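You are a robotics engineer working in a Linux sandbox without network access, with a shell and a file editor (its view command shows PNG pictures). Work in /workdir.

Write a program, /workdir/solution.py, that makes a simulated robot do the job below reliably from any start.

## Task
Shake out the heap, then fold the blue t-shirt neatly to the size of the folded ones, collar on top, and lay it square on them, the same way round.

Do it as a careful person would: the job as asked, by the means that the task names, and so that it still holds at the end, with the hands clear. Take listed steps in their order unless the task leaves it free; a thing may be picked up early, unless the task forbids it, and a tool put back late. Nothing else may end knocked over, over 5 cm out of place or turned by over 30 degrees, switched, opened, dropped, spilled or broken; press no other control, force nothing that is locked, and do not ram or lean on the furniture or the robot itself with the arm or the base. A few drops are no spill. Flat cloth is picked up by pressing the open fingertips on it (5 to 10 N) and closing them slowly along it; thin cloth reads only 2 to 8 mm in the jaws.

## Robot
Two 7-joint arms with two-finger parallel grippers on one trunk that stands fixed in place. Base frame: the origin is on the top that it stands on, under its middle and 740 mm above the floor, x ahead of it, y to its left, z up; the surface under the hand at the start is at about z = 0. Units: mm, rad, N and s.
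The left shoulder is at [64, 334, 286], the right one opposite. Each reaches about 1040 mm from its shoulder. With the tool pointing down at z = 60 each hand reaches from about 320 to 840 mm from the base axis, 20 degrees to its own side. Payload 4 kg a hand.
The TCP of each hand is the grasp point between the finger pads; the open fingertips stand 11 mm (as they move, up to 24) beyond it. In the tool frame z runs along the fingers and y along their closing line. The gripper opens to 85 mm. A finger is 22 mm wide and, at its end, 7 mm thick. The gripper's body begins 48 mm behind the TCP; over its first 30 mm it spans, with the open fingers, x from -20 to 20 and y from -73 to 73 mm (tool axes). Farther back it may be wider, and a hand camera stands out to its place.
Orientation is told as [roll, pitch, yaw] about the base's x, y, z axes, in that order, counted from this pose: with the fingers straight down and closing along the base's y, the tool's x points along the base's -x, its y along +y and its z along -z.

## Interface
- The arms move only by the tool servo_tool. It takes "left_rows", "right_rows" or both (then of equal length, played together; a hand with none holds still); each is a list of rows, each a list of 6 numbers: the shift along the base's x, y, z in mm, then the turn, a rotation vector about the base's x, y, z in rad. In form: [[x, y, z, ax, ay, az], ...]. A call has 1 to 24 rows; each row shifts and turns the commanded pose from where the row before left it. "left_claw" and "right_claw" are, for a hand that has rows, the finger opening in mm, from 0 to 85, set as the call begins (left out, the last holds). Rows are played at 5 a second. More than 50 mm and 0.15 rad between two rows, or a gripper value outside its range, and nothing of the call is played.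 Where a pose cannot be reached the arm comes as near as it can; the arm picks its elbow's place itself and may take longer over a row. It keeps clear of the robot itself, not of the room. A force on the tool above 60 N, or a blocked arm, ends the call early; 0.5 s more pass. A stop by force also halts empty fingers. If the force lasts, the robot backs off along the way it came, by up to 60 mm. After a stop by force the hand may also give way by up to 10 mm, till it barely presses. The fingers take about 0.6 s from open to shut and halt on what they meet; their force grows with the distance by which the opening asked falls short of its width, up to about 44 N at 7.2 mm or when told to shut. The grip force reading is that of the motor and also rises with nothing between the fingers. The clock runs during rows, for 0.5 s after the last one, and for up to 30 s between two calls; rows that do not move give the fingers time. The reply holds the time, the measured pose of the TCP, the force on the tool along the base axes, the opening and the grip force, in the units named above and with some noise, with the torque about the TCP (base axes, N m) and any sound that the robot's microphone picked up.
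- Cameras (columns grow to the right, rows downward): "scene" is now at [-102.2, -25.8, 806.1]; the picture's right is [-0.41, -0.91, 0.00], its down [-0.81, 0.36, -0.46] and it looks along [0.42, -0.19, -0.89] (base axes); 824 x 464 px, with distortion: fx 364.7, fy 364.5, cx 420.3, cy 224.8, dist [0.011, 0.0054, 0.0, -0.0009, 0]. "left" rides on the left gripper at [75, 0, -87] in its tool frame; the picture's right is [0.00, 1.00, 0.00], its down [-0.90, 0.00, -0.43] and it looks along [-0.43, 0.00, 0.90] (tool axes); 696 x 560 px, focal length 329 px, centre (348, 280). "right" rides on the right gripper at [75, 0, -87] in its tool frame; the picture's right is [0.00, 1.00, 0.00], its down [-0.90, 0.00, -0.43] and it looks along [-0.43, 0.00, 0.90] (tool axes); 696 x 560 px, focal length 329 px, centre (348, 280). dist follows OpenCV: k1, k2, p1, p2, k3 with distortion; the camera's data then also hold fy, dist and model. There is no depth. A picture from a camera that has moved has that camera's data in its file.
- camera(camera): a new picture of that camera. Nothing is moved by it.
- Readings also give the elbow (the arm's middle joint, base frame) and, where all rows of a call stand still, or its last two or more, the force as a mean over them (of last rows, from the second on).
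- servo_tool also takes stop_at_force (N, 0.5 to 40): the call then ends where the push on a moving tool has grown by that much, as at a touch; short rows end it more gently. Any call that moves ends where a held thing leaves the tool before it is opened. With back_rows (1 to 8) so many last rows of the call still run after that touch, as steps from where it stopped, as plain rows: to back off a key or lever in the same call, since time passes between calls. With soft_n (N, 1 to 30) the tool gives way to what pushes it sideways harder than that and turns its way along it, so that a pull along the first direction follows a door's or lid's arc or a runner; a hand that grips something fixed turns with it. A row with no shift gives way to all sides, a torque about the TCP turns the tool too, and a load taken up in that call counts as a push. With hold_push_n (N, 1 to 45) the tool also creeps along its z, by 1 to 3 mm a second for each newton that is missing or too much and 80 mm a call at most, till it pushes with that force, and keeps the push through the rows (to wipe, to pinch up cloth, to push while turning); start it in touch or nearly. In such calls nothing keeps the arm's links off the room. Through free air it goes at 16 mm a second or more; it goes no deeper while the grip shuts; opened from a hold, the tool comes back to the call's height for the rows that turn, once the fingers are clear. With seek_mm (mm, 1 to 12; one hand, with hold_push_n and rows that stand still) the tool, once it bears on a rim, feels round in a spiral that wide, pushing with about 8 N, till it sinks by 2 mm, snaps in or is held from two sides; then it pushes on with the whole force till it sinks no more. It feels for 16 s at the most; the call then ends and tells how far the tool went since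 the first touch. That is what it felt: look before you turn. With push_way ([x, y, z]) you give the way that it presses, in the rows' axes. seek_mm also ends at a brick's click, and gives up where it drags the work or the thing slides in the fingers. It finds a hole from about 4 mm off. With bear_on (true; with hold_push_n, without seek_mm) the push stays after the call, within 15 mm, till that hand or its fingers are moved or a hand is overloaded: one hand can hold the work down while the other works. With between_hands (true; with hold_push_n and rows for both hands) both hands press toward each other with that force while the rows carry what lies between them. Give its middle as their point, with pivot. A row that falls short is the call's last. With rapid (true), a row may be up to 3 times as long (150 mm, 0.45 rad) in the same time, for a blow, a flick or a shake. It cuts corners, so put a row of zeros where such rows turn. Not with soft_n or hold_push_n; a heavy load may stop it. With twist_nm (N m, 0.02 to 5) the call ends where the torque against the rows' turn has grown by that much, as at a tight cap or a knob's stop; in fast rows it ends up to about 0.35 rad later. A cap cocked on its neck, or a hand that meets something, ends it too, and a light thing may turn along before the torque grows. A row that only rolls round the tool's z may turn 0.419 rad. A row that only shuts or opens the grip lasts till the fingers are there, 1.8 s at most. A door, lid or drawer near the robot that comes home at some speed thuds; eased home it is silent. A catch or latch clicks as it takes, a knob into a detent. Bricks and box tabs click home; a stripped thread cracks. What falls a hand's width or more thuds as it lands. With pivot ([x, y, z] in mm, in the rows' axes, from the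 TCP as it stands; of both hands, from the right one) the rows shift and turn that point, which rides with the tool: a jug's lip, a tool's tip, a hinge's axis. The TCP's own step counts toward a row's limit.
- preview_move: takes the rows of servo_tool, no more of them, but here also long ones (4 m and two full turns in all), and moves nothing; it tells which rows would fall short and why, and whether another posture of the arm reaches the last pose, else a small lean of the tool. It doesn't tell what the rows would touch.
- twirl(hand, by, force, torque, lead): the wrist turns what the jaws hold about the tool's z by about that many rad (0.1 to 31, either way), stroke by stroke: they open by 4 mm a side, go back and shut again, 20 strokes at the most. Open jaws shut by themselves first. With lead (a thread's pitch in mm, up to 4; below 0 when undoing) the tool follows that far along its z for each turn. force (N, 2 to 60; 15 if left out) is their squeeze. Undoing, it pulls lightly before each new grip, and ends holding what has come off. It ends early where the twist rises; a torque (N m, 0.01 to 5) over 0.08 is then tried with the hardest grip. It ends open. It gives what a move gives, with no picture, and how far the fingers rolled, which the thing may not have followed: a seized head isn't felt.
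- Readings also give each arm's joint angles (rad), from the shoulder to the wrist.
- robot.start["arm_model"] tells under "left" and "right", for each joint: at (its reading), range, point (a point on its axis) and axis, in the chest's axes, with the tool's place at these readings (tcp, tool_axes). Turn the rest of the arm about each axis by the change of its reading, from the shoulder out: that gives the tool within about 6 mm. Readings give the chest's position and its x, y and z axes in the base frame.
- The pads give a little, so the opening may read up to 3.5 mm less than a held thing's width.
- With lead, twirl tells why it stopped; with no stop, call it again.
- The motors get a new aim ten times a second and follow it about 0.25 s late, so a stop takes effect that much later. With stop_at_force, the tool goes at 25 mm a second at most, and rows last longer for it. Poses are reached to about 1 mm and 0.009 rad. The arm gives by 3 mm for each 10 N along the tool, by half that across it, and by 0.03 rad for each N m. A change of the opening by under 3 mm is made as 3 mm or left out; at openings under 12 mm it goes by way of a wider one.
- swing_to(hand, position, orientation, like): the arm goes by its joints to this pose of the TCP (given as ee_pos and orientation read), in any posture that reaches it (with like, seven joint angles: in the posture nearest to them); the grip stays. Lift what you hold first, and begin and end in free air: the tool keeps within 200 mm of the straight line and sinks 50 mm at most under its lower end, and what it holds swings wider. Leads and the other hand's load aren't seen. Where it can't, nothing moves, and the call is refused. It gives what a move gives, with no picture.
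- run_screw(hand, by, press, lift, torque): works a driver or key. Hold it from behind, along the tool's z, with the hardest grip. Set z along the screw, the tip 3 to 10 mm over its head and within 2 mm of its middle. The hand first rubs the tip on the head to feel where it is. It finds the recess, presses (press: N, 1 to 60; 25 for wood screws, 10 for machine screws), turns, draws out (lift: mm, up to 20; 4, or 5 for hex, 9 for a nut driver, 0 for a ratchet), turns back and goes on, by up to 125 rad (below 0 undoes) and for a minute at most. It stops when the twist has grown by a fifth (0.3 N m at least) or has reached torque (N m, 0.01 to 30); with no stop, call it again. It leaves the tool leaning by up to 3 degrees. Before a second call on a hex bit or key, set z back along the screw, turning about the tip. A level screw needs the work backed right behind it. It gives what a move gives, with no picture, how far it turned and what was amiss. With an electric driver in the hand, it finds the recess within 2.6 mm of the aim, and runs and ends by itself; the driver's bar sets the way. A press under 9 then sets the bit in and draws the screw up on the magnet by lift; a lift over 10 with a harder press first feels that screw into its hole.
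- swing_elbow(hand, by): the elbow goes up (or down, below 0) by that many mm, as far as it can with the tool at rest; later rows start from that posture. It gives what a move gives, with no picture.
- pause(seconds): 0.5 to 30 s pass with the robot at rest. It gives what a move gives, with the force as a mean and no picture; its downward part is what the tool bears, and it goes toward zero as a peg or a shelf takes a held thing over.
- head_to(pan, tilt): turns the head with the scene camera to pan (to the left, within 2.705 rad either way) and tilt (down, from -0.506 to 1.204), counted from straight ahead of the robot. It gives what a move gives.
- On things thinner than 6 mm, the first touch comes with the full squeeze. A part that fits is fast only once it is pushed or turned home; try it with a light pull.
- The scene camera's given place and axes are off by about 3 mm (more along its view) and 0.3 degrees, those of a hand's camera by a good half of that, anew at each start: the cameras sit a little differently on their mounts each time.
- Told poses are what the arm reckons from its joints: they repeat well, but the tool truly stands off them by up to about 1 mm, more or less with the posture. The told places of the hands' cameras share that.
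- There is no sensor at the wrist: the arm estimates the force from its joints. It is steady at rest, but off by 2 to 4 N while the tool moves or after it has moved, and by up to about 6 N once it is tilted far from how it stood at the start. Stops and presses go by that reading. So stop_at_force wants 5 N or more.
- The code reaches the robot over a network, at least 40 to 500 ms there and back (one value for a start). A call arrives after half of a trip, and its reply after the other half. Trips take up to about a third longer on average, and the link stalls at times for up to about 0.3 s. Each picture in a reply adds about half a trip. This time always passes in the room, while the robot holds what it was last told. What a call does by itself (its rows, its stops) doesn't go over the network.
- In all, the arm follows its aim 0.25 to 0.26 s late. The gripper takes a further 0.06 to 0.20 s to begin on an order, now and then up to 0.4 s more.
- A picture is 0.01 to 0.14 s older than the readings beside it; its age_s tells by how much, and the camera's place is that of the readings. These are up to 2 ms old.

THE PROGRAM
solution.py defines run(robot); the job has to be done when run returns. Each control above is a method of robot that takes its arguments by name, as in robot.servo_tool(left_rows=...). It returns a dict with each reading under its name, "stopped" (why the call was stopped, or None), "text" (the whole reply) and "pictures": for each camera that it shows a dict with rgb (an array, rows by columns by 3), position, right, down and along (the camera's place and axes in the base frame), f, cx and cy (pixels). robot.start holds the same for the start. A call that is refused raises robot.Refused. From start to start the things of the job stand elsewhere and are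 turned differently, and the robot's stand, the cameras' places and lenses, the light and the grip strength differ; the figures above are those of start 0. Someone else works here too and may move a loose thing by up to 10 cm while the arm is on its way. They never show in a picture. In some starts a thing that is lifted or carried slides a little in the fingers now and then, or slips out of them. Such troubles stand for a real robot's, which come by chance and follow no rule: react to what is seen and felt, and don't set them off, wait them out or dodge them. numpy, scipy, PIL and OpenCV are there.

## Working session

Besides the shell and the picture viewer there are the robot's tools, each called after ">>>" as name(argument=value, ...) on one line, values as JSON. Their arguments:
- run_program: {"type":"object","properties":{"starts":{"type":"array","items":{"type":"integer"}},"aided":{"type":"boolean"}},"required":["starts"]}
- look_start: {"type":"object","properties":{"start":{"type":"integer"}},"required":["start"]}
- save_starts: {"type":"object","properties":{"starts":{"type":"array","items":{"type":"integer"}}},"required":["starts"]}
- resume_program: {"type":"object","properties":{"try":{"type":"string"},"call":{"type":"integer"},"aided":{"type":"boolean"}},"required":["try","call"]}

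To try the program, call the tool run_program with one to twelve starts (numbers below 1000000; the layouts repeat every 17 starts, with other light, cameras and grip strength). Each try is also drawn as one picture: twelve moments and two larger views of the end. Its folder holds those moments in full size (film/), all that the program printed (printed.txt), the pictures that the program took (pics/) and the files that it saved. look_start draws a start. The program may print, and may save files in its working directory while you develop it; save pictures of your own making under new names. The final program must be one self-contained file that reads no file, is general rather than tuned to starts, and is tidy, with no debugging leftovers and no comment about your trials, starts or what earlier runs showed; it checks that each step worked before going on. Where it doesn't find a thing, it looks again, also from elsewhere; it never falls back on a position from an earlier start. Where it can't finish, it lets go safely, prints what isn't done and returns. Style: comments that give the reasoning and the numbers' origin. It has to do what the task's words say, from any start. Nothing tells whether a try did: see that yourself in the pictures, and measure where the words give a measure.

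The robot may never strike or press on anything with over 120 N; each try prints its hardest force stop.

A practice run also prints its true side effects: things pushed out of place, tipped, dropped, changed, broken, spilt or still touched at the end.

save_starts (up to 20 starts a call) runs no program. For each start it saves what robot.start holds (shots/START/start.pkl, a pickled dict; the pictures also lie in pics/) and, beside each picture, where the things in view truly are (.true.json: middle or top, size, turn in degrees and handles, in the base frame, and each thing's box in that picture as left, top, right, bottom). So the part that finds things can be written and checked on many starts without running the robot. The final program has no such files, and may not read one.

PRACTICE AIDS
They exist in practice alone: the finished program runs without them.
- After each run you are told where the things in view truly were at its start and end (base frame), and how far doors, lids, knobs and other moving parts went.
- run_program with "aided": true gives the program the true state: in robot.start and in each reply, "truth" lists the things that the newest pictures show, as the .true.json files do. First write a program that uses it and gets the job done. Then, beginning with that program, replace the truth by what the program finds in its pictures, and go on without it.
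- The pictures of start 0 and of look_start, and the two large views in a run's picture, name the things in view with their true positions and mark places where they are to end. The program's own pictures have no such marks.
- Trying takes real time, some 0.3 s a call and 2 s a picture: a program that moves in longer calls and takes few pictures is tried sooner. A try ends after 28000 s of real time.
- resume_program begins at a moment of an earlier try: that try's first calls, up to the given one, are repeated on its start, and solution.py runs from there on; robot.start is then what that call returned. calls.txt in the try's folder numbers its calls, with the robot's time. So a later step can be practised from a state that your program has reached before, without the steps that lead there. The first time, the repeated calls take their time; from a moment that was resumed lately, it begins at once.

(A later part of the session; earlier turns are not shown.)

```bash
cd /workdir && cat dev/build.py dev/tail.py dev/fake.py dev/stages.txt dev/top.py dev/pick.py dev/crop.py dev/show.py; ls runs/024_start13 | head -100; cat runs/024_start13/log.txt | head -150
```

```text
import sys,glob,base64,re,os
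# build.py [experiment.py] [state.st ...]
src=''.join(open(f).read() for f in sorted(glob.glob('/workdir/src/*.py')))
exp=''; states=[]
for a in sys.argv[1:]:
    if a.endswith('.py'): exp+=open(a).read()
    if a.endswith('.st'):
        n=int(os.path.basename(a)[1:].split('_')[0]); t=0; d=os.path.dirname(a)
        for l in open(d+'/log.txt'):
            m=re.match(r'#(\d+) \w+ t ([\d.]+)',l)
            if m and int(m[1])<=n: t=float(m[2])
        states.append((t,n,int(d.split('start')[1]),base64.b64encode(open(a,'rb').read()).decode())); print(a,t,n)
stages=open('/workdir/dev/stages.txt').read().split()
import pickle
st=pickle.load(open('/workdir/shots/0/start.pkl','rb'))
out=src+'\n'+exp+'\nSTAGES=%r\nSTATES=%r\nMODEL=%r\n'%(stages,states,{k:st[k] for k in('arm_model','chest position')})+open('/workdir/dev/tail.py').read()
open('/workdir/solution.py','w').write(out); compile(out,'s','exec'); print('built')

# ---------------- development wrapper ----------------
import time as _time, pickle as _pickle, base64 as _b64, traceback as _tb, zlib as _zlib
_LOG=open('log.txt','w',buffering=1); _print=print; _T0=_time.time()
np.set_printoptions(precision=1,suppress=True,linewidth=200)
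def print(*a): _print(*a,file=_LOG)
class Proxy:
    def __init__(s,r,n0): s._r=r; s.start=r.start; s.Refused=r.Refused; s.n=n0; s.truth=None; s.last=r.start; s.stage=''
    def __getattr__(s,name):
        f=getattr(s._r,name)
        def call(**kw):
            s.n+=1
            try: rep=f(**kw)
            except s.Refused as e:
                print('#%d'%s.n,name,'REFUSED',e); raise
            if 'left_ee_pos' in rep: s.last=rep
            nrows=max([len(v) for k,v in kw.items() if k.endswith('_rows')]+[0])
            print('#%d'%s.n,name,'t',rep.get('time_s'),'real %.0f'%(_time.time()-_T0),{k:(v if not isinstance(v,list) else np.round(v,2).tolist()) for k,v in kw.items() if not k.endswith('_rows')},nrows,'STOP %s'%rep['stopped'] if rep.get('stopped') else '')
            for h in('left','right'):
                if h+'_ee_pos' in rep and (h+'_rows' in kw or kw.get('hand')==h): print('     ',h[0],rep[h+'_ee_pos'],'F',rep.get(h+'_mean force') or rep[h+'_ft_force'],'op',rep[h+'_opening'],rep[h+'_grip_force'],np.round(rep[h+'_joint angles'],1).tolist())
            for l in rep['text'].split('\n'):
                if not l.startswith(('left_','right_','chest','head','time_s','truth','taken','left joints','right joints')) and l.strip(): print('      >>',l[:260])
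            for t in rep.get('truth') or []:
                if t['name']=='blue t-shirt':
                    s.truth=t
                    if name=='camera': print('      truth',t['own_corners'],t['neck'],t['lies_open'],t['top_z'])
            for c,p in (rep.get('pictures') or {}).items():
                _pickle.dump(dict(p,truth=s.truth,alltruth=rep.get('truth'),tag=s.stage,hands={h:(s.last[h+'_ee_pos'],s.last[h+'_orientation']) for h in('left','right')}),open('p%03d_%s.pkl'%(s.n,c),'wb'))
            return rep
        return call
def _pack(x): return ('AXES',x.origin,x.angle) if isinstance(x,Axes) else x
def _unpack(x): return Axes(*x[1:]) if isinstance(x,tuple) and isinstance(x[0],str) and x[0]=='AXES' else x
def _state(job):
    return dict(job={k:_pack(v) for k,v in job.__dict__.items() if k not in('robot','arms','eyes')},hue=job.eyes.table_hue,head=job.eyes.head,holding=job.arms.holding,aim=job.arms.aim)
def _wrap(name):
    f=getattr(Job,name)
    def g(self,*a,**k):
        r=self.robot; print('== %s @%d'%(name,r.n),[x for x in a if isinstance(x,(str,float,int))]); old=r.stage; r.stage=name
        try: open('s%03d_%s.st'%(r.n,name),'wb').write(_zlib.compress(_pickle.dumps(dict(_state(self),args=[('AXES',x.origin,x.angle) if isinstance(x,Axes) else x for x in a],kw=k))))
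        except Exception as e: print('no state',e)
        try: return f(self,*a,**k)
        finally: r.stage=old
    setattr(Job,name,g)
for _n in STAGES:
    if hasattr(Job,_n): _wrap(_n)
_run=run
def run(robot):
    global START
    r=Proxy(robot,0); job=None
    try:
        if not STATES and 'experiment' not in globals(): _run(r)
        else:
            st={}
            if STATES:
                first=robot.start
                if 'left_ee_pos' not in first: first=r.pause(seconds=0.5)
                r.start=r.last=dict(first,**MODEL)
                def miss(s):
                    aim=_pickle.loads(_zlib.decompress(_b64.b64decode(s[3])))['aim']
                    return abs(s[0]-first['time_s'])+sum(np.abs(aim[h][0]-first[h+'_ee_pos']).sum() for h in HANDS)/10
                t,n,START,blob=min(STATES,key=miss); r.n+=n; print('resumed',t,n,START,first['time_s'])
                st=_pickle.loads(_zlib.decompress(_b64.b64decode(blob)))
            job=Job(r)
            if st: job.__dict__.update({k:_unpack(v) for k,v in st['job'].items()}); job.eyes.table_hue=st['hue']; job.eyes.head=st['head']; job.arms.holding=st['holding']; job.arms.aim=st['aim']
            experiment(job,*[Axes(*x[1:]) if isinstance(x,tuple) and x[0]=='AXES' else x for x in st.get('args',())])
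    except Exception:
        print(_tb.format_exc()); _print(_tb.format_exc()[-300:])
    if job is not None: open('s%03d_end.st'%r.n,'wb').write(_zlib.compress(_pickle.dumps(dict(_state(job),args=(),kw={}))))
    _print('calls',r.n,'t',r.last.get('time_s'),'real %.0f'%(_time.time()-_T0))
# kinematic stand-in for the robot: checks reach along the rows
exec(open('/workdir/dev/load.py').read())
import kin
np.set_printoptions(precision=1,suppress=True,linewidth=200)
class Fake:
    Refused=RuntimeError
    def __init__(s,start=0):
        s.start=pickle.load(open(f'/workdir/shots/{start}/start.pkl','rb')); s.A={h:kin.Arm(s.start,h) for h in HANDS}
        s.q={h:np.array(s.start[h+'_joint angles']) for h in HANDS}; s.t=0; s.verbose=True
    def rep(s):
        r={'stopped':None,'time_s':s.t}
        for h in HANDS:
            t,R,_,_=s.A[h].fk(s.q[h]); r[h+'_ee_pos']=t; r[h+'_orientation']=Rotation.from_matrix(R@LEVEL_TOOL).as_euler('xyz'); r[h+'_opening']=3; r[h+'_mean force']=[0,0,0]
        return r
    def swivel(s,h):
        t,R,P,_=s.A[h].fk(s.q[h]); S,E,W=P[1],P[3],P[5]; n=unit(W-S); up=unit(UP-n*n[2])
        return np.degrees(np.arctan2((E-S)@np.cross(up,n),(E-S)@up))
    def gap(s):
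        pts={}
        for h in HANDS:
            t,R,P,_=s.A[h].fk(s.q[h]); pts[h]=np.concatenate([np.linspace(P[0],P[1],5),np.linspace(P[1],P[3],10),np.linspace(P[3],P[5],10),np.linspace(P[5],t-70*R[:,2],8),[t+R@[75,0,-87]]])
        return np.linalg.norm(pts['left'][:,None]-pts['right'][None],axis=2).min()
    def servo_tool(s,**k):
        hs=[h for h in HANDS if h+'_rows' in k]; n=len(k[hs[0]+'_rows']); s.t+=0.2*n+0.8; assert n<=24
        pose={h:s.A[h].fk(s.q[h])[:2] for h in hs}; worst={h:0 for h in hs}; lim={h:np.zeros(7) for h in hs}; gap=1e3
        for i in range(n):
            for h in hs:
                row=np.array(k[h+'_rows'][i]); f=3 if k.get('rapid') else 1
                assert np.linalg.norm(row[:3])<=50*f and np.linalg.norm(row[3:])<=0.15*f,row
                pose[h]=(pose[h][0]+row[:3],Rotation.from_rotvec(row[3:]).as_matrix()@pose[h][1])
                s.q[h],e=kin.ik(s.A[h],*pose[h],s.q[h]); worst[h]=max(worst[h],e); lim[h]=np.maximum(lim[h],np.abs(s.q[h])/s.A[h].rng[:,1])
            gap=min(gap,s.gap())
        for h in hs:
            bad=worst[h]>0.01 or lim[h].max()>0.985 or gap<100
            if s.verbose or bad: print('  ',h[0],n,pose[h][0].round(),'fingers',(pose[h][1][:,2]*100).round(),'q',s.q[h],'sw %.0f gap %.0f'%(s.swivel(h),gap),'LIMIT %s e %.2f'%(np.flatnonzero(lim[h]>0.985)+1,worst[h]) if bad else '')
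        return s.rep()
    def swing_to(s,hand,position,orientation,like):
        R=Rotation.from_euler('xyz',orientation).as_matrix()@LEVEL_TOOL; rg=np.random.default_rng(0); out=[]
        for i in range(12):
            q,e=kin.ik(s.A[hand],np.array(position),R,np.array(like)+(i>0)*rg.normal(0,0.6,7))
            if e<1e-3: out.append(q)
        s.q[hand]=min(out,key=lambda q:np.linalg.norm(q-like)); s.t+=3
        if s.verbose: print('   swing',hand[0],np.round(position),s.q[hand],'sw %.0f'%s.swivel(hand))
        return s.rep()
    def pause(s,seconds): return s.rep()
    def head_to(s,**k): return s.rep()
def load_state(job,f):
    st=pickle.loads(zlib.decompress(open(glob.glob(f)[0],'rb').read())); job.__dict__.update({k:Axes(*v[1:]) if isinstance(v,tuple) and isinstance(v[0],str) else v for k,v in st['job'].items()}); job.eyes.table_hue=st['hue']; return st
def surveyed(d):
    s=int(d.split('start')[1]); job=Job(Fake(s)); job.robot.verbose=False
    seq=iter(sorted(glob.glob(d+'/p*.pkl'))); job.robot.camera=lambda camera:{'pictures':{camera:pic(next(seq))}}
    import io,contextlib
    with contextlib.redirect_stdout(io.StringIO()): job.survey()
    return job
import functools,subprocess
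surveyed=functools.lru_cache(None)(surveyed)
def picks(run,tags,cam='scene'): return subprocess.getoutput(f'python3 /workdir/dev/pick.py {run} {tags} {cam}').split()
survey pick_heap take_lowest hand_over lay_diagonal take_sleeve hold_side lay_side pull_straight turn_over take_near_side fold_side fold_half transfer
import sys,pickle,cv2,numpy as np
sys.path.insert(0,'/workdir/dev')
from geo import *
from show import sheet
# top.py out cols scale files  (ortho views of the work area); env BOX
import os
x0,x1,y0,y1=map(float,os.environ.get('BOX','50,620,-480,200').split(','))
z=float(os.environ.get('Z',2))
out,cols,s=sys.argv[1],int(sys.argv[2]),float(sys.argv[3]); ims=[]
for f in sys.argv[4:]:
    p=pickle.load(open(f,'rb')); im=ortho(p,x0,x1,y0,y1,s,z)
    im=np.clip(im.astype(float)*float(os.environ.get('GAIN',1.4)),0,255).astype(np.uint8)
    im=grid(im,int(x0),int(x1),int(y0),int(y1),s)[:,:,::-1].copy()
    t=p.get('truth')
    if t:
        for k,c in enumerate(t['own_corners']+[t['neck']]):
            q=(int((y1-c[1])/s),int((x1-c[0])/s)); cv2.circle(im,q,2,(255,0,255),-1); cv2.putText(im,'0123N'[k],(q[0]+3,q[1]),0,0.4,(255,0,255),1)
    cv2.putText(im,f.replace('runs/','').replace('.pkl','').replace('start','s')+' '+str(t['lies_open'] if t else ''),(3,im.shape[0]-5),0,0.42,(0,255,255),1); ims.append(im)
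sheet(ims,cols,out)
import sys,glob,pickle
# pick.py run tag [camera] -> files
run,tags=sys.argv[1],sys.argv[2].split(','); cam=sys.argv[3] if len(sys.argv)>3 else 'scene'
for d in sorted(glob.glob(f'/workdir/runs/{run}*'),key=lambda d:int(d.split('start')[1])):
    for f in sorted(glob.glob(d+f'/p*_{cam}.pkl')):
        if pickle.load(open(f,'rb'))['tag'] in tags: print(f.replace('/workdir/',''))
import pickle,cv2,numpy as np,sys
sys.path.insert(0,'/workdir/dev')
from show import sheet
# crop.py out cols scale x0,y0,x1,y1 files
out,cols,sc=sys.argv[1],int(sys.argv[2]),float(sys.argv[3]); b=list(map(int,sys.argv[4].split(','))); ims=[]
for f in sys.argv[5:]:
    im=pickle.load(open(f,'rb'))['rgb'][b[1]:b[3],b[0]:b[2],::-1]
    im=np.clip(im*(125/max(np.median(im),40)),0,255).astype(np.uint8)
    im=cv2.resize(im,None,fx=sc,fy=sc,interpolation=cv2.INTER_CUBIC)
    cv2.putText(im,f.replace('runs/','').replace('.pkl','').replace('start','s'),(3,12),0,0.42,(0,255,255),1); ims.append(im)
sheet(ims,cols,out)
import sys,glob,pickle,cv2,numpy as np
# usage: show.py out cols scale files...
def sheet(ims,cols,out):
    h=max(i.shape[0] for i in ims); w=max(i.shape[1] for i in ims)
    rows=(len(ims)+cols-1)//cols; S=np.zeros((rows*h,cols*w,3),np.uint8)
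    for k,i in enumerate(ims): S[k//cols*h:k//cols*h+i.shape[0],k%cols*w:k%cols*w+i.shape[1]]=i
    cv2.imwrite(out,S)
if __name__=='__main__':
    out,cols,sc=sys.argv[1],int(sys.argv[2]),float(sys.argv[3]); ims=[]
    for f in sys.argv[4:]:
        if f.endswith('pkl'):
            p=pickle.load(open(f,'rb')); im=p['rgb'][:,:,::-1].copy(); t=p.get('tag','')
        else: im=cv2.imread(f); t=''
        im=cv2.resize(im,None,fx=sc,fy=sc,interpolation=cv2.INTER_AREA if sc<1 else cv2.INTER_CUBIC)
        cv2.putText(im,f.replace('runs/','').replace('.pkl','').replace('start','s')+' '+str(t),(3,12),0,0.42,(0,255,255),1); ims.append(im)
    sheet(ims,cols,out)
calls.txt
film
film.png
log.txt
p004_scene.pkl
p005_left.pkl
p006_right.pkl
p008_left.pkl
p009_scene.pkl
p017_scene.pkl
p019_left.pkl
p021_left.pkl
p022_scene.pkl
p024_left.pkl
p032_scene.pkl
p034_right.pkl
p036_right.pkl
p037_scene.pkl
p039_right.pkl
p049_scene.pkl
p057_scene.pkl
p061_scene.pkl
p065_scene.pkl
p072_scene.pkl
p076_scene.pkl
p080_scene.pkl
p087_scene.pkl
p091_scene.pkl
p093_scene.pkl
p095_scene.pkl
p098_scene.pkl
p103_scene.pkl
p109_left.pkl
p110_scene.pkl
p115_scene.pkl
p121_left.pkl
p122_scene.pkl
p129_scene.pkl
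p131_scene.pkl
p133_scene.pkl
p139_scene.pkl
p141_left.pkl
pics
printed.txt
s000_survey.st
s008_pick_heap.st
s015_take_lowest.st
s026_hand_over.st
s031_take_lowest.st
s041_lay_diagonal.st
s047_take_sleeve.st
s053_hold_side.st
s057_lay_side.st
s061_turn_over.st
s064_take_near_side.st
s068_hold_side.st
s072_lay_side.st
s076_turn_over.st
s079_take_near_side.st
s083_hold_side.st
s087_lay_side.st
s091_pull_straight.st
s093_fold_side.st
s097_take_near_side.st
s101_fold_side.st
s105_fold_half.st
s119_transfer.st
solution.py
== survey @0 []
#1 swing_to t 3.9 real 3 {'hand': 'left', 'position': [470.0, 338.21, 352.55], 'orientation': [0.0, 0.35, 1.57], 'like': [-0.5, 0.5, -0.5, 1.5, -0.3, 1.3, 1.6]} 0 
      l [469.5, 338.5, 352.4] F [2.3, -2.7, 1.0] op 85.3 0.0 [-0.6, 0.3, -0.5, 1.4, -0.2, 1.5, 1.8]
#2 swing_to t 17.7 real 12 {'hand': 'right', 'position': [470.0, -488.21, 352.55], 'orientation': [0.0, 0.35, -1.57], 'like': [-0.5, 0.5, -0.5, 1.5, -0.3, 1.3, 1.6]} 0 
      r [469.6, -488.6, 352.0] F [1.1, 0.2, 0.8] op 85.3 0.1 [-0.8, 0.5, -0.4, 1.2, -0.1, 1.7, 2.0]
#3 head_to t 19.1 real 13 {'pan': -0.2, 'tilt': 1.05} 0 
#4 camera t None real 14 {'camera': 'scene'} 0 
      truth [[312.0, -222.0, 2.0], [232.0, -244.0, 5.0], [232.0, -120.0, 1.0], [295.0, -290.0, 2.0]] [148.0, -165.0, 5.0] 0.17 126.0
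#5 camera t None real 15 {'camera': 'left'} 0 
      truth [[312.0, -222.0, 2.0], [232.0, -244.0, 5.0], [232.0, -120.0, 1.0], [295.0, -290.0, 2.0]] [148.0, -165.0, 5.0] 0.17 126.0
#6 camera t None real 17 {'camera': 'right'} 0 
      truth [[312.0, -222.0, 2.0], [232.0, -244.0, 5.0], [232.0, -120.0, 1.0], [295.0, -290.0, 2.0]] [148.0, -165.0, 5.0] 0.17 126.0
table 556.0 -432.0 fill [0.9 0.7] [(array([372., 291.]), array([222., 252.]), np.float64(1.5707963267948966)), (array([ 235. , -221.1]), array([156.7, 223.1]), np.float64(0.6690429243171778))]
#7 servo_tool t 21.8 real 18 {} 3 
      l [371.3, 349.9, 341.6] F [1.7, -0.7, 0.3] op 85.3 0.1 [-0.7, 0.0, -0.4, 1.7, -0.2, 1.4, 1.8]
#8 camera t None real 19 {'camera': 'left'} 0 
      truth [[312.0, -222.0, 2.0], [232.0, -244.0, 5.0], [232.0, -120.0, 1.0], [295.0, -290.0, 2.0]] [148.0, -165.0, 5.0] 0.17 126.0
pile [373.9 290. ] 1.0609116554260252 209.89065551757812 238.1087188720703 42.0 0.9863279358645582 [34.5 -8.3]
== pick_heap @8 []
#9 camera t None real 20 {'camera': 'scene'} 0 
      truth [[312.0, -222.0, 2.0], [232.0, -244.0, 5.0], [232.0, -120.0, 1.0], [295.0, -290.0, 2.0]] [148.0, -165.0, 5.0] 0.17 126.0
#10 servo_tool t 25.8 real 22 {'right_claw': 50} 8 
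      r [354.1, -199.7, 272.9] F [0.8, 0.3, -0.2] op 50.4 0.0 [-0.1, 0.4, -0.6, 1.6, 0.0, 1.5, 1.1]
#11 servo_tool t 27.5 real 27 {'right_claw': 50} 5 
      r [233.8, -200.2, 82.3] F [1.0, -0.5, 0.2] op 50.4 0.0 [0.0, 0.5, -0.5, 2.3, 0.1, 0.7, 0.9]
#12 servo_tool t 30.2 real 50 {'right_claw': 0} 1 
      r [234.4, -199.1, 82.0] F [1.12, -0.74, 0.1] op 7.1 15.9 [0.0, 0.5, -0.5, 2.3, 0.1, 0.7, 0.9]
#13 servo_tool t 31.9 real 67 {} 5 
      r [293.6, -199.8, 272.3] F [1.7, -0.3, -1.1] op 6.7 15.3 [-0.1, 0.2, -0.6, 1.8, -0.0, 1.4, 1.1]
#14 servo_tool t 35.9 real 96 {} 15 
      l [495.5, 274.1, 419.6] F [-2.1, -4.8, 3.0] op 85.3 0.1 [-0.9, 0.6, -0.5, 1.8, -1.2, 1.6, 2.3]
      r [388.8, -60.0, 859.7] F [3.0, 1.0, -0.5] op 6.3 14.9 [-0.5, -0.1, -0.4, 0.9, -1.2, 1.4, 0.7]
#15 servo_tool t 39.4 real 123 {'rapid': True} 8 
      r [388.9, -60.3, 859.5] F [2.0, 0.5, -0.9] op 6.3 14.0 [-0.5, -0.1, -0.4, 0.9, -1.2, 1.4, 0.7]
== take_lowest @15 ['right', 10]
#16 head_to t 40.8 real 132 {'pan': -0.15, 'tilt': 0.7} 0 
#17 camera t None real 135 {'camera': 'scene'} 0 
      truth [[435.0, 25.0, 702.0], [417.0, -50.0, 735.0], [351.0, 40.0, 554.0], [464.0, 25.0, 615.0]] [391.0, -85.0, 579.0] 0.11 888.0
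#18 servo_tool t 42.7 real 146 {'left_claw': 85} 4 
      l [535.7, 174.4, 487.1] F [-2.5, -4.0, 3.8] op 85.3 0.0 [-0.7, 0.7, -0.6, 1.5, -1.2, 1.6, 2.0]
#19 camera t None real 149 {'camera': 'left'} 0 
      truth [[435.0, 25.0, 702.0], [417.0, -50.0, 735.0], [350.0, 39.0, 554.0], [464.0, 25.0, 615.0]] [391.0, -86.0, 579.0] 0.11 887.0
#20 servo_tool t 44.7 real 161 {'left_claw': 85} 4 
      l [395.8, 173.7, 492.3] F [-1.7, -4.8, 1.7] op 85.3 0.0 [-0.9, 0.3, -0.6, 1.8, -1.1, 1.7, 2.1]
#21 camera t None real 163 {'camera': 'left'} 0 
      truth [[435.0, 25.0, 702.0], [417.0, -50.0, 735.0], [351.0, 39.0, 554.0], [464.0, 25.0, 615.0]] [391.0, -86.0, 579.0] 0.11 887.0
#22 camera t None real 166 {'camera': 'scene'} 0 
      truth [[435.0, 25.0, 702.0], [417.0, -50.0, 735.0], [351.0, 39.0, 554.0], [464.0, 25.0, 615.0]] [391.0, -86.0, 579.0] 0.11 888.0
tip [364.  16. 562.] 555.6426968199676 spread [56. 64.  9.] 513
#23 servo_tool t 47.0 real 176 {'left_claw': 85} 3 
      l [395.5, 140.2, 496.9] F [-2.7, -3.3, 2.1] op 85.3 0.1 [-0.8, 0.4, -0.6, 1.8, -1.2, 1.7, 2.1]
#24 camera t None real 178 {'camera': 'left'} 0 
      truth [[435.0, 25.0, 702.0], [417.0, -50.0, 735.0], [350.0, 39.0, 554.0], [464.0, 25.0, 615.0]] [391.0, -86.0, 579.0] 0.11 888.0
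tip [364.  16. 562.] 555.6426968199676 spread [56. 64.  9.] 513
#25 servo_tool t 49.5 real 191 {} 6 
      l [361.4, 13.3, 568.1] F [-1.4, -2.9, 2.8] op 85.3 0.1 [-0.5, 0.4, -0.8, 1.7, -1.4, 1.6, 2.0]
#26 servo_tool t 51.4 real 203 {'left_claw': 0} 1 
      l [362.0, 13.5, 567.6] F [-1.57, -3.07, 2.87] op 2.3 23.4 [-0.5, 0.4, -0.8, 1.7, -1.4, 1.6, 2.0]
length 285.7084148422657
== hand_over @26 ['right', np.float64(285.7084148422657)]
#27 servo_tool t 53.6 real 220 {} 7 
      l [395.3, 31.0, 624.9] F [-0.8, -3.4, 2.2] op 2.3 23.6 [-0.7, -0.1, -0.6, 1.7, -1.4, 1.5, 1.6]
      r [392.1, -172.0, 590.0] F [3.1, 1.7, 0.7] op 6.3 13.9 [-0.6, -0.2, -0.1, 1.7, -1.2, 1.7, 1.6]
#28 servo_tool t 55.1 real 232 {'right_claw': 85} 1 
      r [391.8, -172.0, 589.6] F [3.05, 1.57, 0.71] op 85.3 0.0 [-0.6, -0.2, -0.1, 1.7, -1.2, 1.7, 1.6]
#29 servo_tool t 56.3 real 238 {} 2 
      r [368.2, -230.8, 618.2] F [2.4, 1.0, 0.4] op 85.3 0.1 [-0.6, -0.1, 0.0, 1.6, -1.2, 1.9, 1.6]
#30 servo_tool t 58.4 real 249 {} 6 
      l [388.5, -18.7, 859.9] F [-1.2, -4.3, 0.9] op 2.3 24.1 [-0.8, -0.1, -1.0, 0.9, -1.0, 1.2, 0.6]
      r [492.6, -352.4, 420.4] F [2.1, 0.3, 0.8] op 85.3 0.1 [-0.8, 0.6, -0.1, 1.7, -1.2, 1.8, 2.3]
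#31 servo_tool t 63.0 real 273 {'rapid': True} 8 
      l [389.2, -18.6, 860.2] F [-2.3, -3.3, 2.4] op 2.3 23.8 [-0.7, -0.1, -1.0, 0.8, -1.0, 1.2, 0.6]
== take_lowest @31 ['left', 10]
#32 camera t None real 275 {'camera': 'scene'} 0 
      truth [[380.0, -69.0, 356.0], [435.0, -48.0, 531.0], [376.0, -5.0, 840.0], [466.0, -40.0, 395.0]] [387.0, 38.0, 650.0] 0.09 880.0
#33 servo_tool t 65.8 real 285 {'right_claw': 85} 5 
      r [537.3, -253.6, 303.0] F [1.7, 1.4, -0.2] op 85.3 0.0 [-0.5, 0.9, -0.2, 1.4, -1.0, 1.8, 2.4]
#34 camera t None real 287 {'camera': 'right'} 0 
      truth [[378.0, -72.0, 356.0], [434.0, -49.0, 530.0], [375.0, -5.0, 840.0], [466.0, -41.0, 395.0]] [386.0, 36.0, 649.0] 0.09 880.0
#35 servo_tool t 68.5 real 296 {'right_claw': 85} 4 
      r [399.3, -252.8, 300.8] F [2.4, 0.6, 0.0] op 85.3 0.1 [-0.7, 0.8, -0.3, 1.8, -0.9, 1.7, 2.6]
#36 camera t None real 298 {'camera': 'right'} 0 
      truth [[378.0, -72.0, 356.0], [434.0, -49.0, 530.0], [375.0, -5.0, 840.0], [465.0, -41.0, 394.0]] [386.0, 37.0, 649.0] 0.09 880.0
#37 camera t None real 300 {'camera': 'scene'} 0 
      truth [[378.0, -72.0, 355.0], [434.0, -49.0, 530.0], [375.0, -5.0, 840.0], [465.0, -41.0, 394.0]] [387.0, 37.0, 649.0] 0.09 880.0
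tip [378. -75. 365.] 358.4133239720154 spread [28. 60.  9.] 169
#38 servo_tool t 70.4 real 305 {'right_claw': 85} 2 
      r [413.3, -197.5, 296.6] F [1.2, 1.3, -0.4] op 85.3 0.0 [-0.6, 0.9, -0.4, 1.8, -0.9, 1.7, 2.6]
#39 camera t None real 307 {'camera': 'right'} 0 
      truth [[378.0, -73.0, 356.0], [434.0, -49.0, 530.0], [375.0, -5.0, 840.0], [465.0, -42.0, 394.0]] [387.0, 37.0, 649.0] 0.09 880.0
tip [378. -75. 365.] 358.4133239720154 spread [28. 60.  9.] 169
#40 servo_tool t 73.2 real 315 {} 7 
      r [376.3, -72.0, 370.4] F [2.3, 0.9, -0.7] op 85.3 0.1 [-0.4, 0.7, -0.5, 2.0, -1.2, 1.5, 2.5]
#41 servo_tool t 75.1 real 322 {'right_claw': 0} 1 
      r [376.3, -72.2, 370.2] F [2.12, 1.08, -0.67] op 2.3 23.3 [-0.4, 0.7, -0.5, 2.0, -1.2, 1.5, 2.5]
length 483.70841484226565
== lay_diagonal @41 [np.float64(461.70841484226565)]
#42 servo_tool t 78.0 real 338 {} 10 
      l [419.0, 84.6, 497.9] F [-0.7, -2.7, 1.5] op 2.3 24.1 [-0.7, 0.2, -0.8, 1.5, -0.8, 1.4, 1.6]
      r [410.8, -413.4, 499.0] F [1.7, 1.6, 1.2] op 2.3 23.4 [-1.0, 0.2, -0.1, 1.4, -0.8, 1.9, 2.1]
#43 servo_tool t 80.3 real 351 {'rapid': True} 8 
      l [419.5, 85.0, 498.5] F [-0.1, -2.8, 0.1] op 2.3 24.0 [-0.6, 0.2, -0.7, 1.5, -0.9, 1.4, 1.6]
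      r [410.6, -412.7, 499.4] F [0.6, 1.2, 0.4] op 2.3 23.7 [-1.0, 0.2, -0.1, 1.4, -0.8, 1.9, 2.2]
#44 servo_tool t 86.0 real 378 {} 19 
      l [470.4, 79.2, 79.4] F [-0.7, -1.5, 0.6] op 2.3 23.8 [-0.2, 0.8, -0.6, 1.9, -0.5, 0.4, 1.8]
      r [470.3, -410.3, 40.0] F [1.3, 1.1, 0.8] op 2.3 23.2 [-0.7, 0.9, -0.2, 1.7, -0.5, 0.9, 2.5]
#45 servo_tool t 87.5 real 385 {'left_claw': 50} 1 
      l [470.2, 79.1, 79.3] F [-0.64, -1.41, 0.67] op 50.4 0.1 [-0.2, 0.8, -0.6, 1.9, -0.5, 0.4, 1.8]
#46 servo_tool t 89.0 real 391 {} 4 
      l [469.4, 80.0, 209.2] F [0.0, -0.8, 0.4] op 50.4 0.0 [-0.2, 0.5, -0.5, 1.8, -0.5, 0.8, 1.6]
#47 swing_to t 92.0 real 402 {'hand': 'left', 'position': [470.0, 338.21, 352.55], 'orientation': [0.0, 0.35, 1.57], 'like': [-0.5, 0.5, -0.5, 1.5, -0.3, 1.3, 1.6]} 0 
      l [470.0, 338.5, 352.4] F [-0.3, -1.9, 0.1] op 50.4 0.1 [-0.6, 0.3, -0.5, 1.4, -0.2, 1.5, 1.8]
== take_sleeve @47 []
#48 head_to t 93.5 real 406 {'pan': -0.2, 'tilt': 1.05} 0 
#49 camera t None real 408 {'camera': 'scene'} 0 
      truth [[470.0, -421.0, 18.0], [334.0, -220.0, 2.0], [496.0, 124.0, 9.0], [201.0, -270.0, 1.0]] [256.0, -6.0, 2.0] 0.58 59.0
diagonal 0.99703485 -1 [257.4   3. ] 49.98239036403819 103928.0
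#50 servo_tool t 98.5 real 425 {'left_claw': 32} 19 
      l [198.8, -214.9, 28.0] F [0.0, -0.2, 0.0] op 32.3 0.1 [1.1, 0.9, -0.4, 1.6, 0.4, 0.6, 0.1]
#51 servo_tool t 99.8 real 430 {'hold_push_n': 6, 'push_way': [0, 0, -1]} 3 
      l [199.6, -216.6, 26.3] F [0.41, 0.77, 3.63] op 32.8 0.8 [1.1, 0.9, -0.4, 1.6, 0.4, 0.6, 0.1]
#52 servo_tool t 106.0 real 456 {'hold_push_n': 6, 'push_way': [0, 0, -1], 'left_claw': 0} 3 
      l [200.9, -217.1, 27.2] F [2.8, -0.38, 5.95] op 4.4 2.7 [1.1, 0.9, -0.4, 1.6, 0.4, 0.6, 0.1]
#53 servo_tool t 107.3 real 462 {} 3 
      l [199.1, -214.7, 147.7] F [1.5, -1.3, -2.0] op 3.1 23.8 [1.0, 0.7, -0.5, 1.5, 0.3, 0.9, 0.2]
== hold_side @53 []
#54 servo_tool t 111.1 real 478 {} 15 
      l [400.0, 35.3, 571.3] F [-0.7, -2.9, 1.2] op 3.1 24.0 [-0.3, 0.2, -0.7, 1.1, -0.5, 1.6, 1.1]
      r [393.5, -348.8, 518.8] F [1.8, 0.5, -0.2] op 2.3 23.8 [-0.8, 0.1, -0.1, 1.3, -0.7, 1.9, 2.0]
#55 servo_tool t 113.6 real 488 {'rapid': True} 8 
      l [399.9, 34.9, 570.5] F [0.4, -3.2, 1.1] op 3.1 23.8 [-0.2, 0.2, -0.7, 1.1, -0.5, 1.6, 1.1]
      r [393.2, -348.1, 518.1] F [2.4, -0.3, 0.0] op 2.3 24.2 [-0.8, 0.1, -0.1, 1.3, -0.7, 1.9, 2.0]
#56 head_to t 115.0 real 492 {'pan': -0.15, 'tilt': 0.7} 0 
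#57 camera t None real 494 {'camera': 'scene'} 0 
      truth [[396.0, -358.0, 497.0], [419.0, -366.0, 239.0], [440.0, -13.0, 94.0], [378.0, -6.0, 551.0]] [350.0, 72.0, 346.0] 0.13 573.0
== lay_side @57 []
#58 servo_tool t 121.1 real 517 {} 24 
      l [351.7, -6.1, 281.7] F [-0.3, -1.4, 1.3] op 3.1 23.8 [-0.1, 0.3, -0.8, 1.9, -0.3, 0.8, 1.0]
      r [347.3, -382.0, 235.8] F [1.0, 0.1, 1.2] op 2.3 24.1 [-0.7, 0.3, -0.1, 1.9, -0.3, 1.3, 2.2]
#59 servo_tool t 124.3 real 531 {} 8 
      l [593.9, -11.5, 40.1] F [0.0, -1.8, 0.1] op 3.1 23.8 [0.3, 0.9, -0.4, 1.5, 0.2, 0.5, 0.9]
      r [539.5, -377.7, 38.7] F [0.4, 0.4, 0.2] op 2.3 23.8 [-0.4, 0.8, -0.2, 1.8, -0.3, 0.5, 2.2]
#60 head_to t 125.8 real 537 {'pan': -0.2, 'tilt': 1.05} 0 
#61 camera t None real 539 {'camera': 'scene'} 0 
      truth [[542.0, -395.0, 23.0], [302.0, -398.0, 2.0], [258.0, -40.0, 1.0], [574.0, -43.0, 14.0]] [414.0, 62.0, 4.0] 0.78 52.0
laid [407.9  88.3] 6.0 print 0.0 near/collar/sleeve [ 2. 17. 41.] grips [array([177.7, 125.7]), array([ 86.3, 471.3])]
== turn_over @61 []
#62 servo_tool t 128.4 real 549 {} 3 
      l [506.8, -12.7, 72.2] F [0.9, -0.8, -0.4] op 3.1 23.7 [0.3, 0.7, -0.3, 1.7, 0.2, 0.4, 0.8]
      r [506.5, -377.4, 73.2] F [2.6, 0.2, 0.4] op 2.3 24.1 [-0.5, 0.6, -0.2, 1.9, -0.4, 0.6, 2.2]
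```

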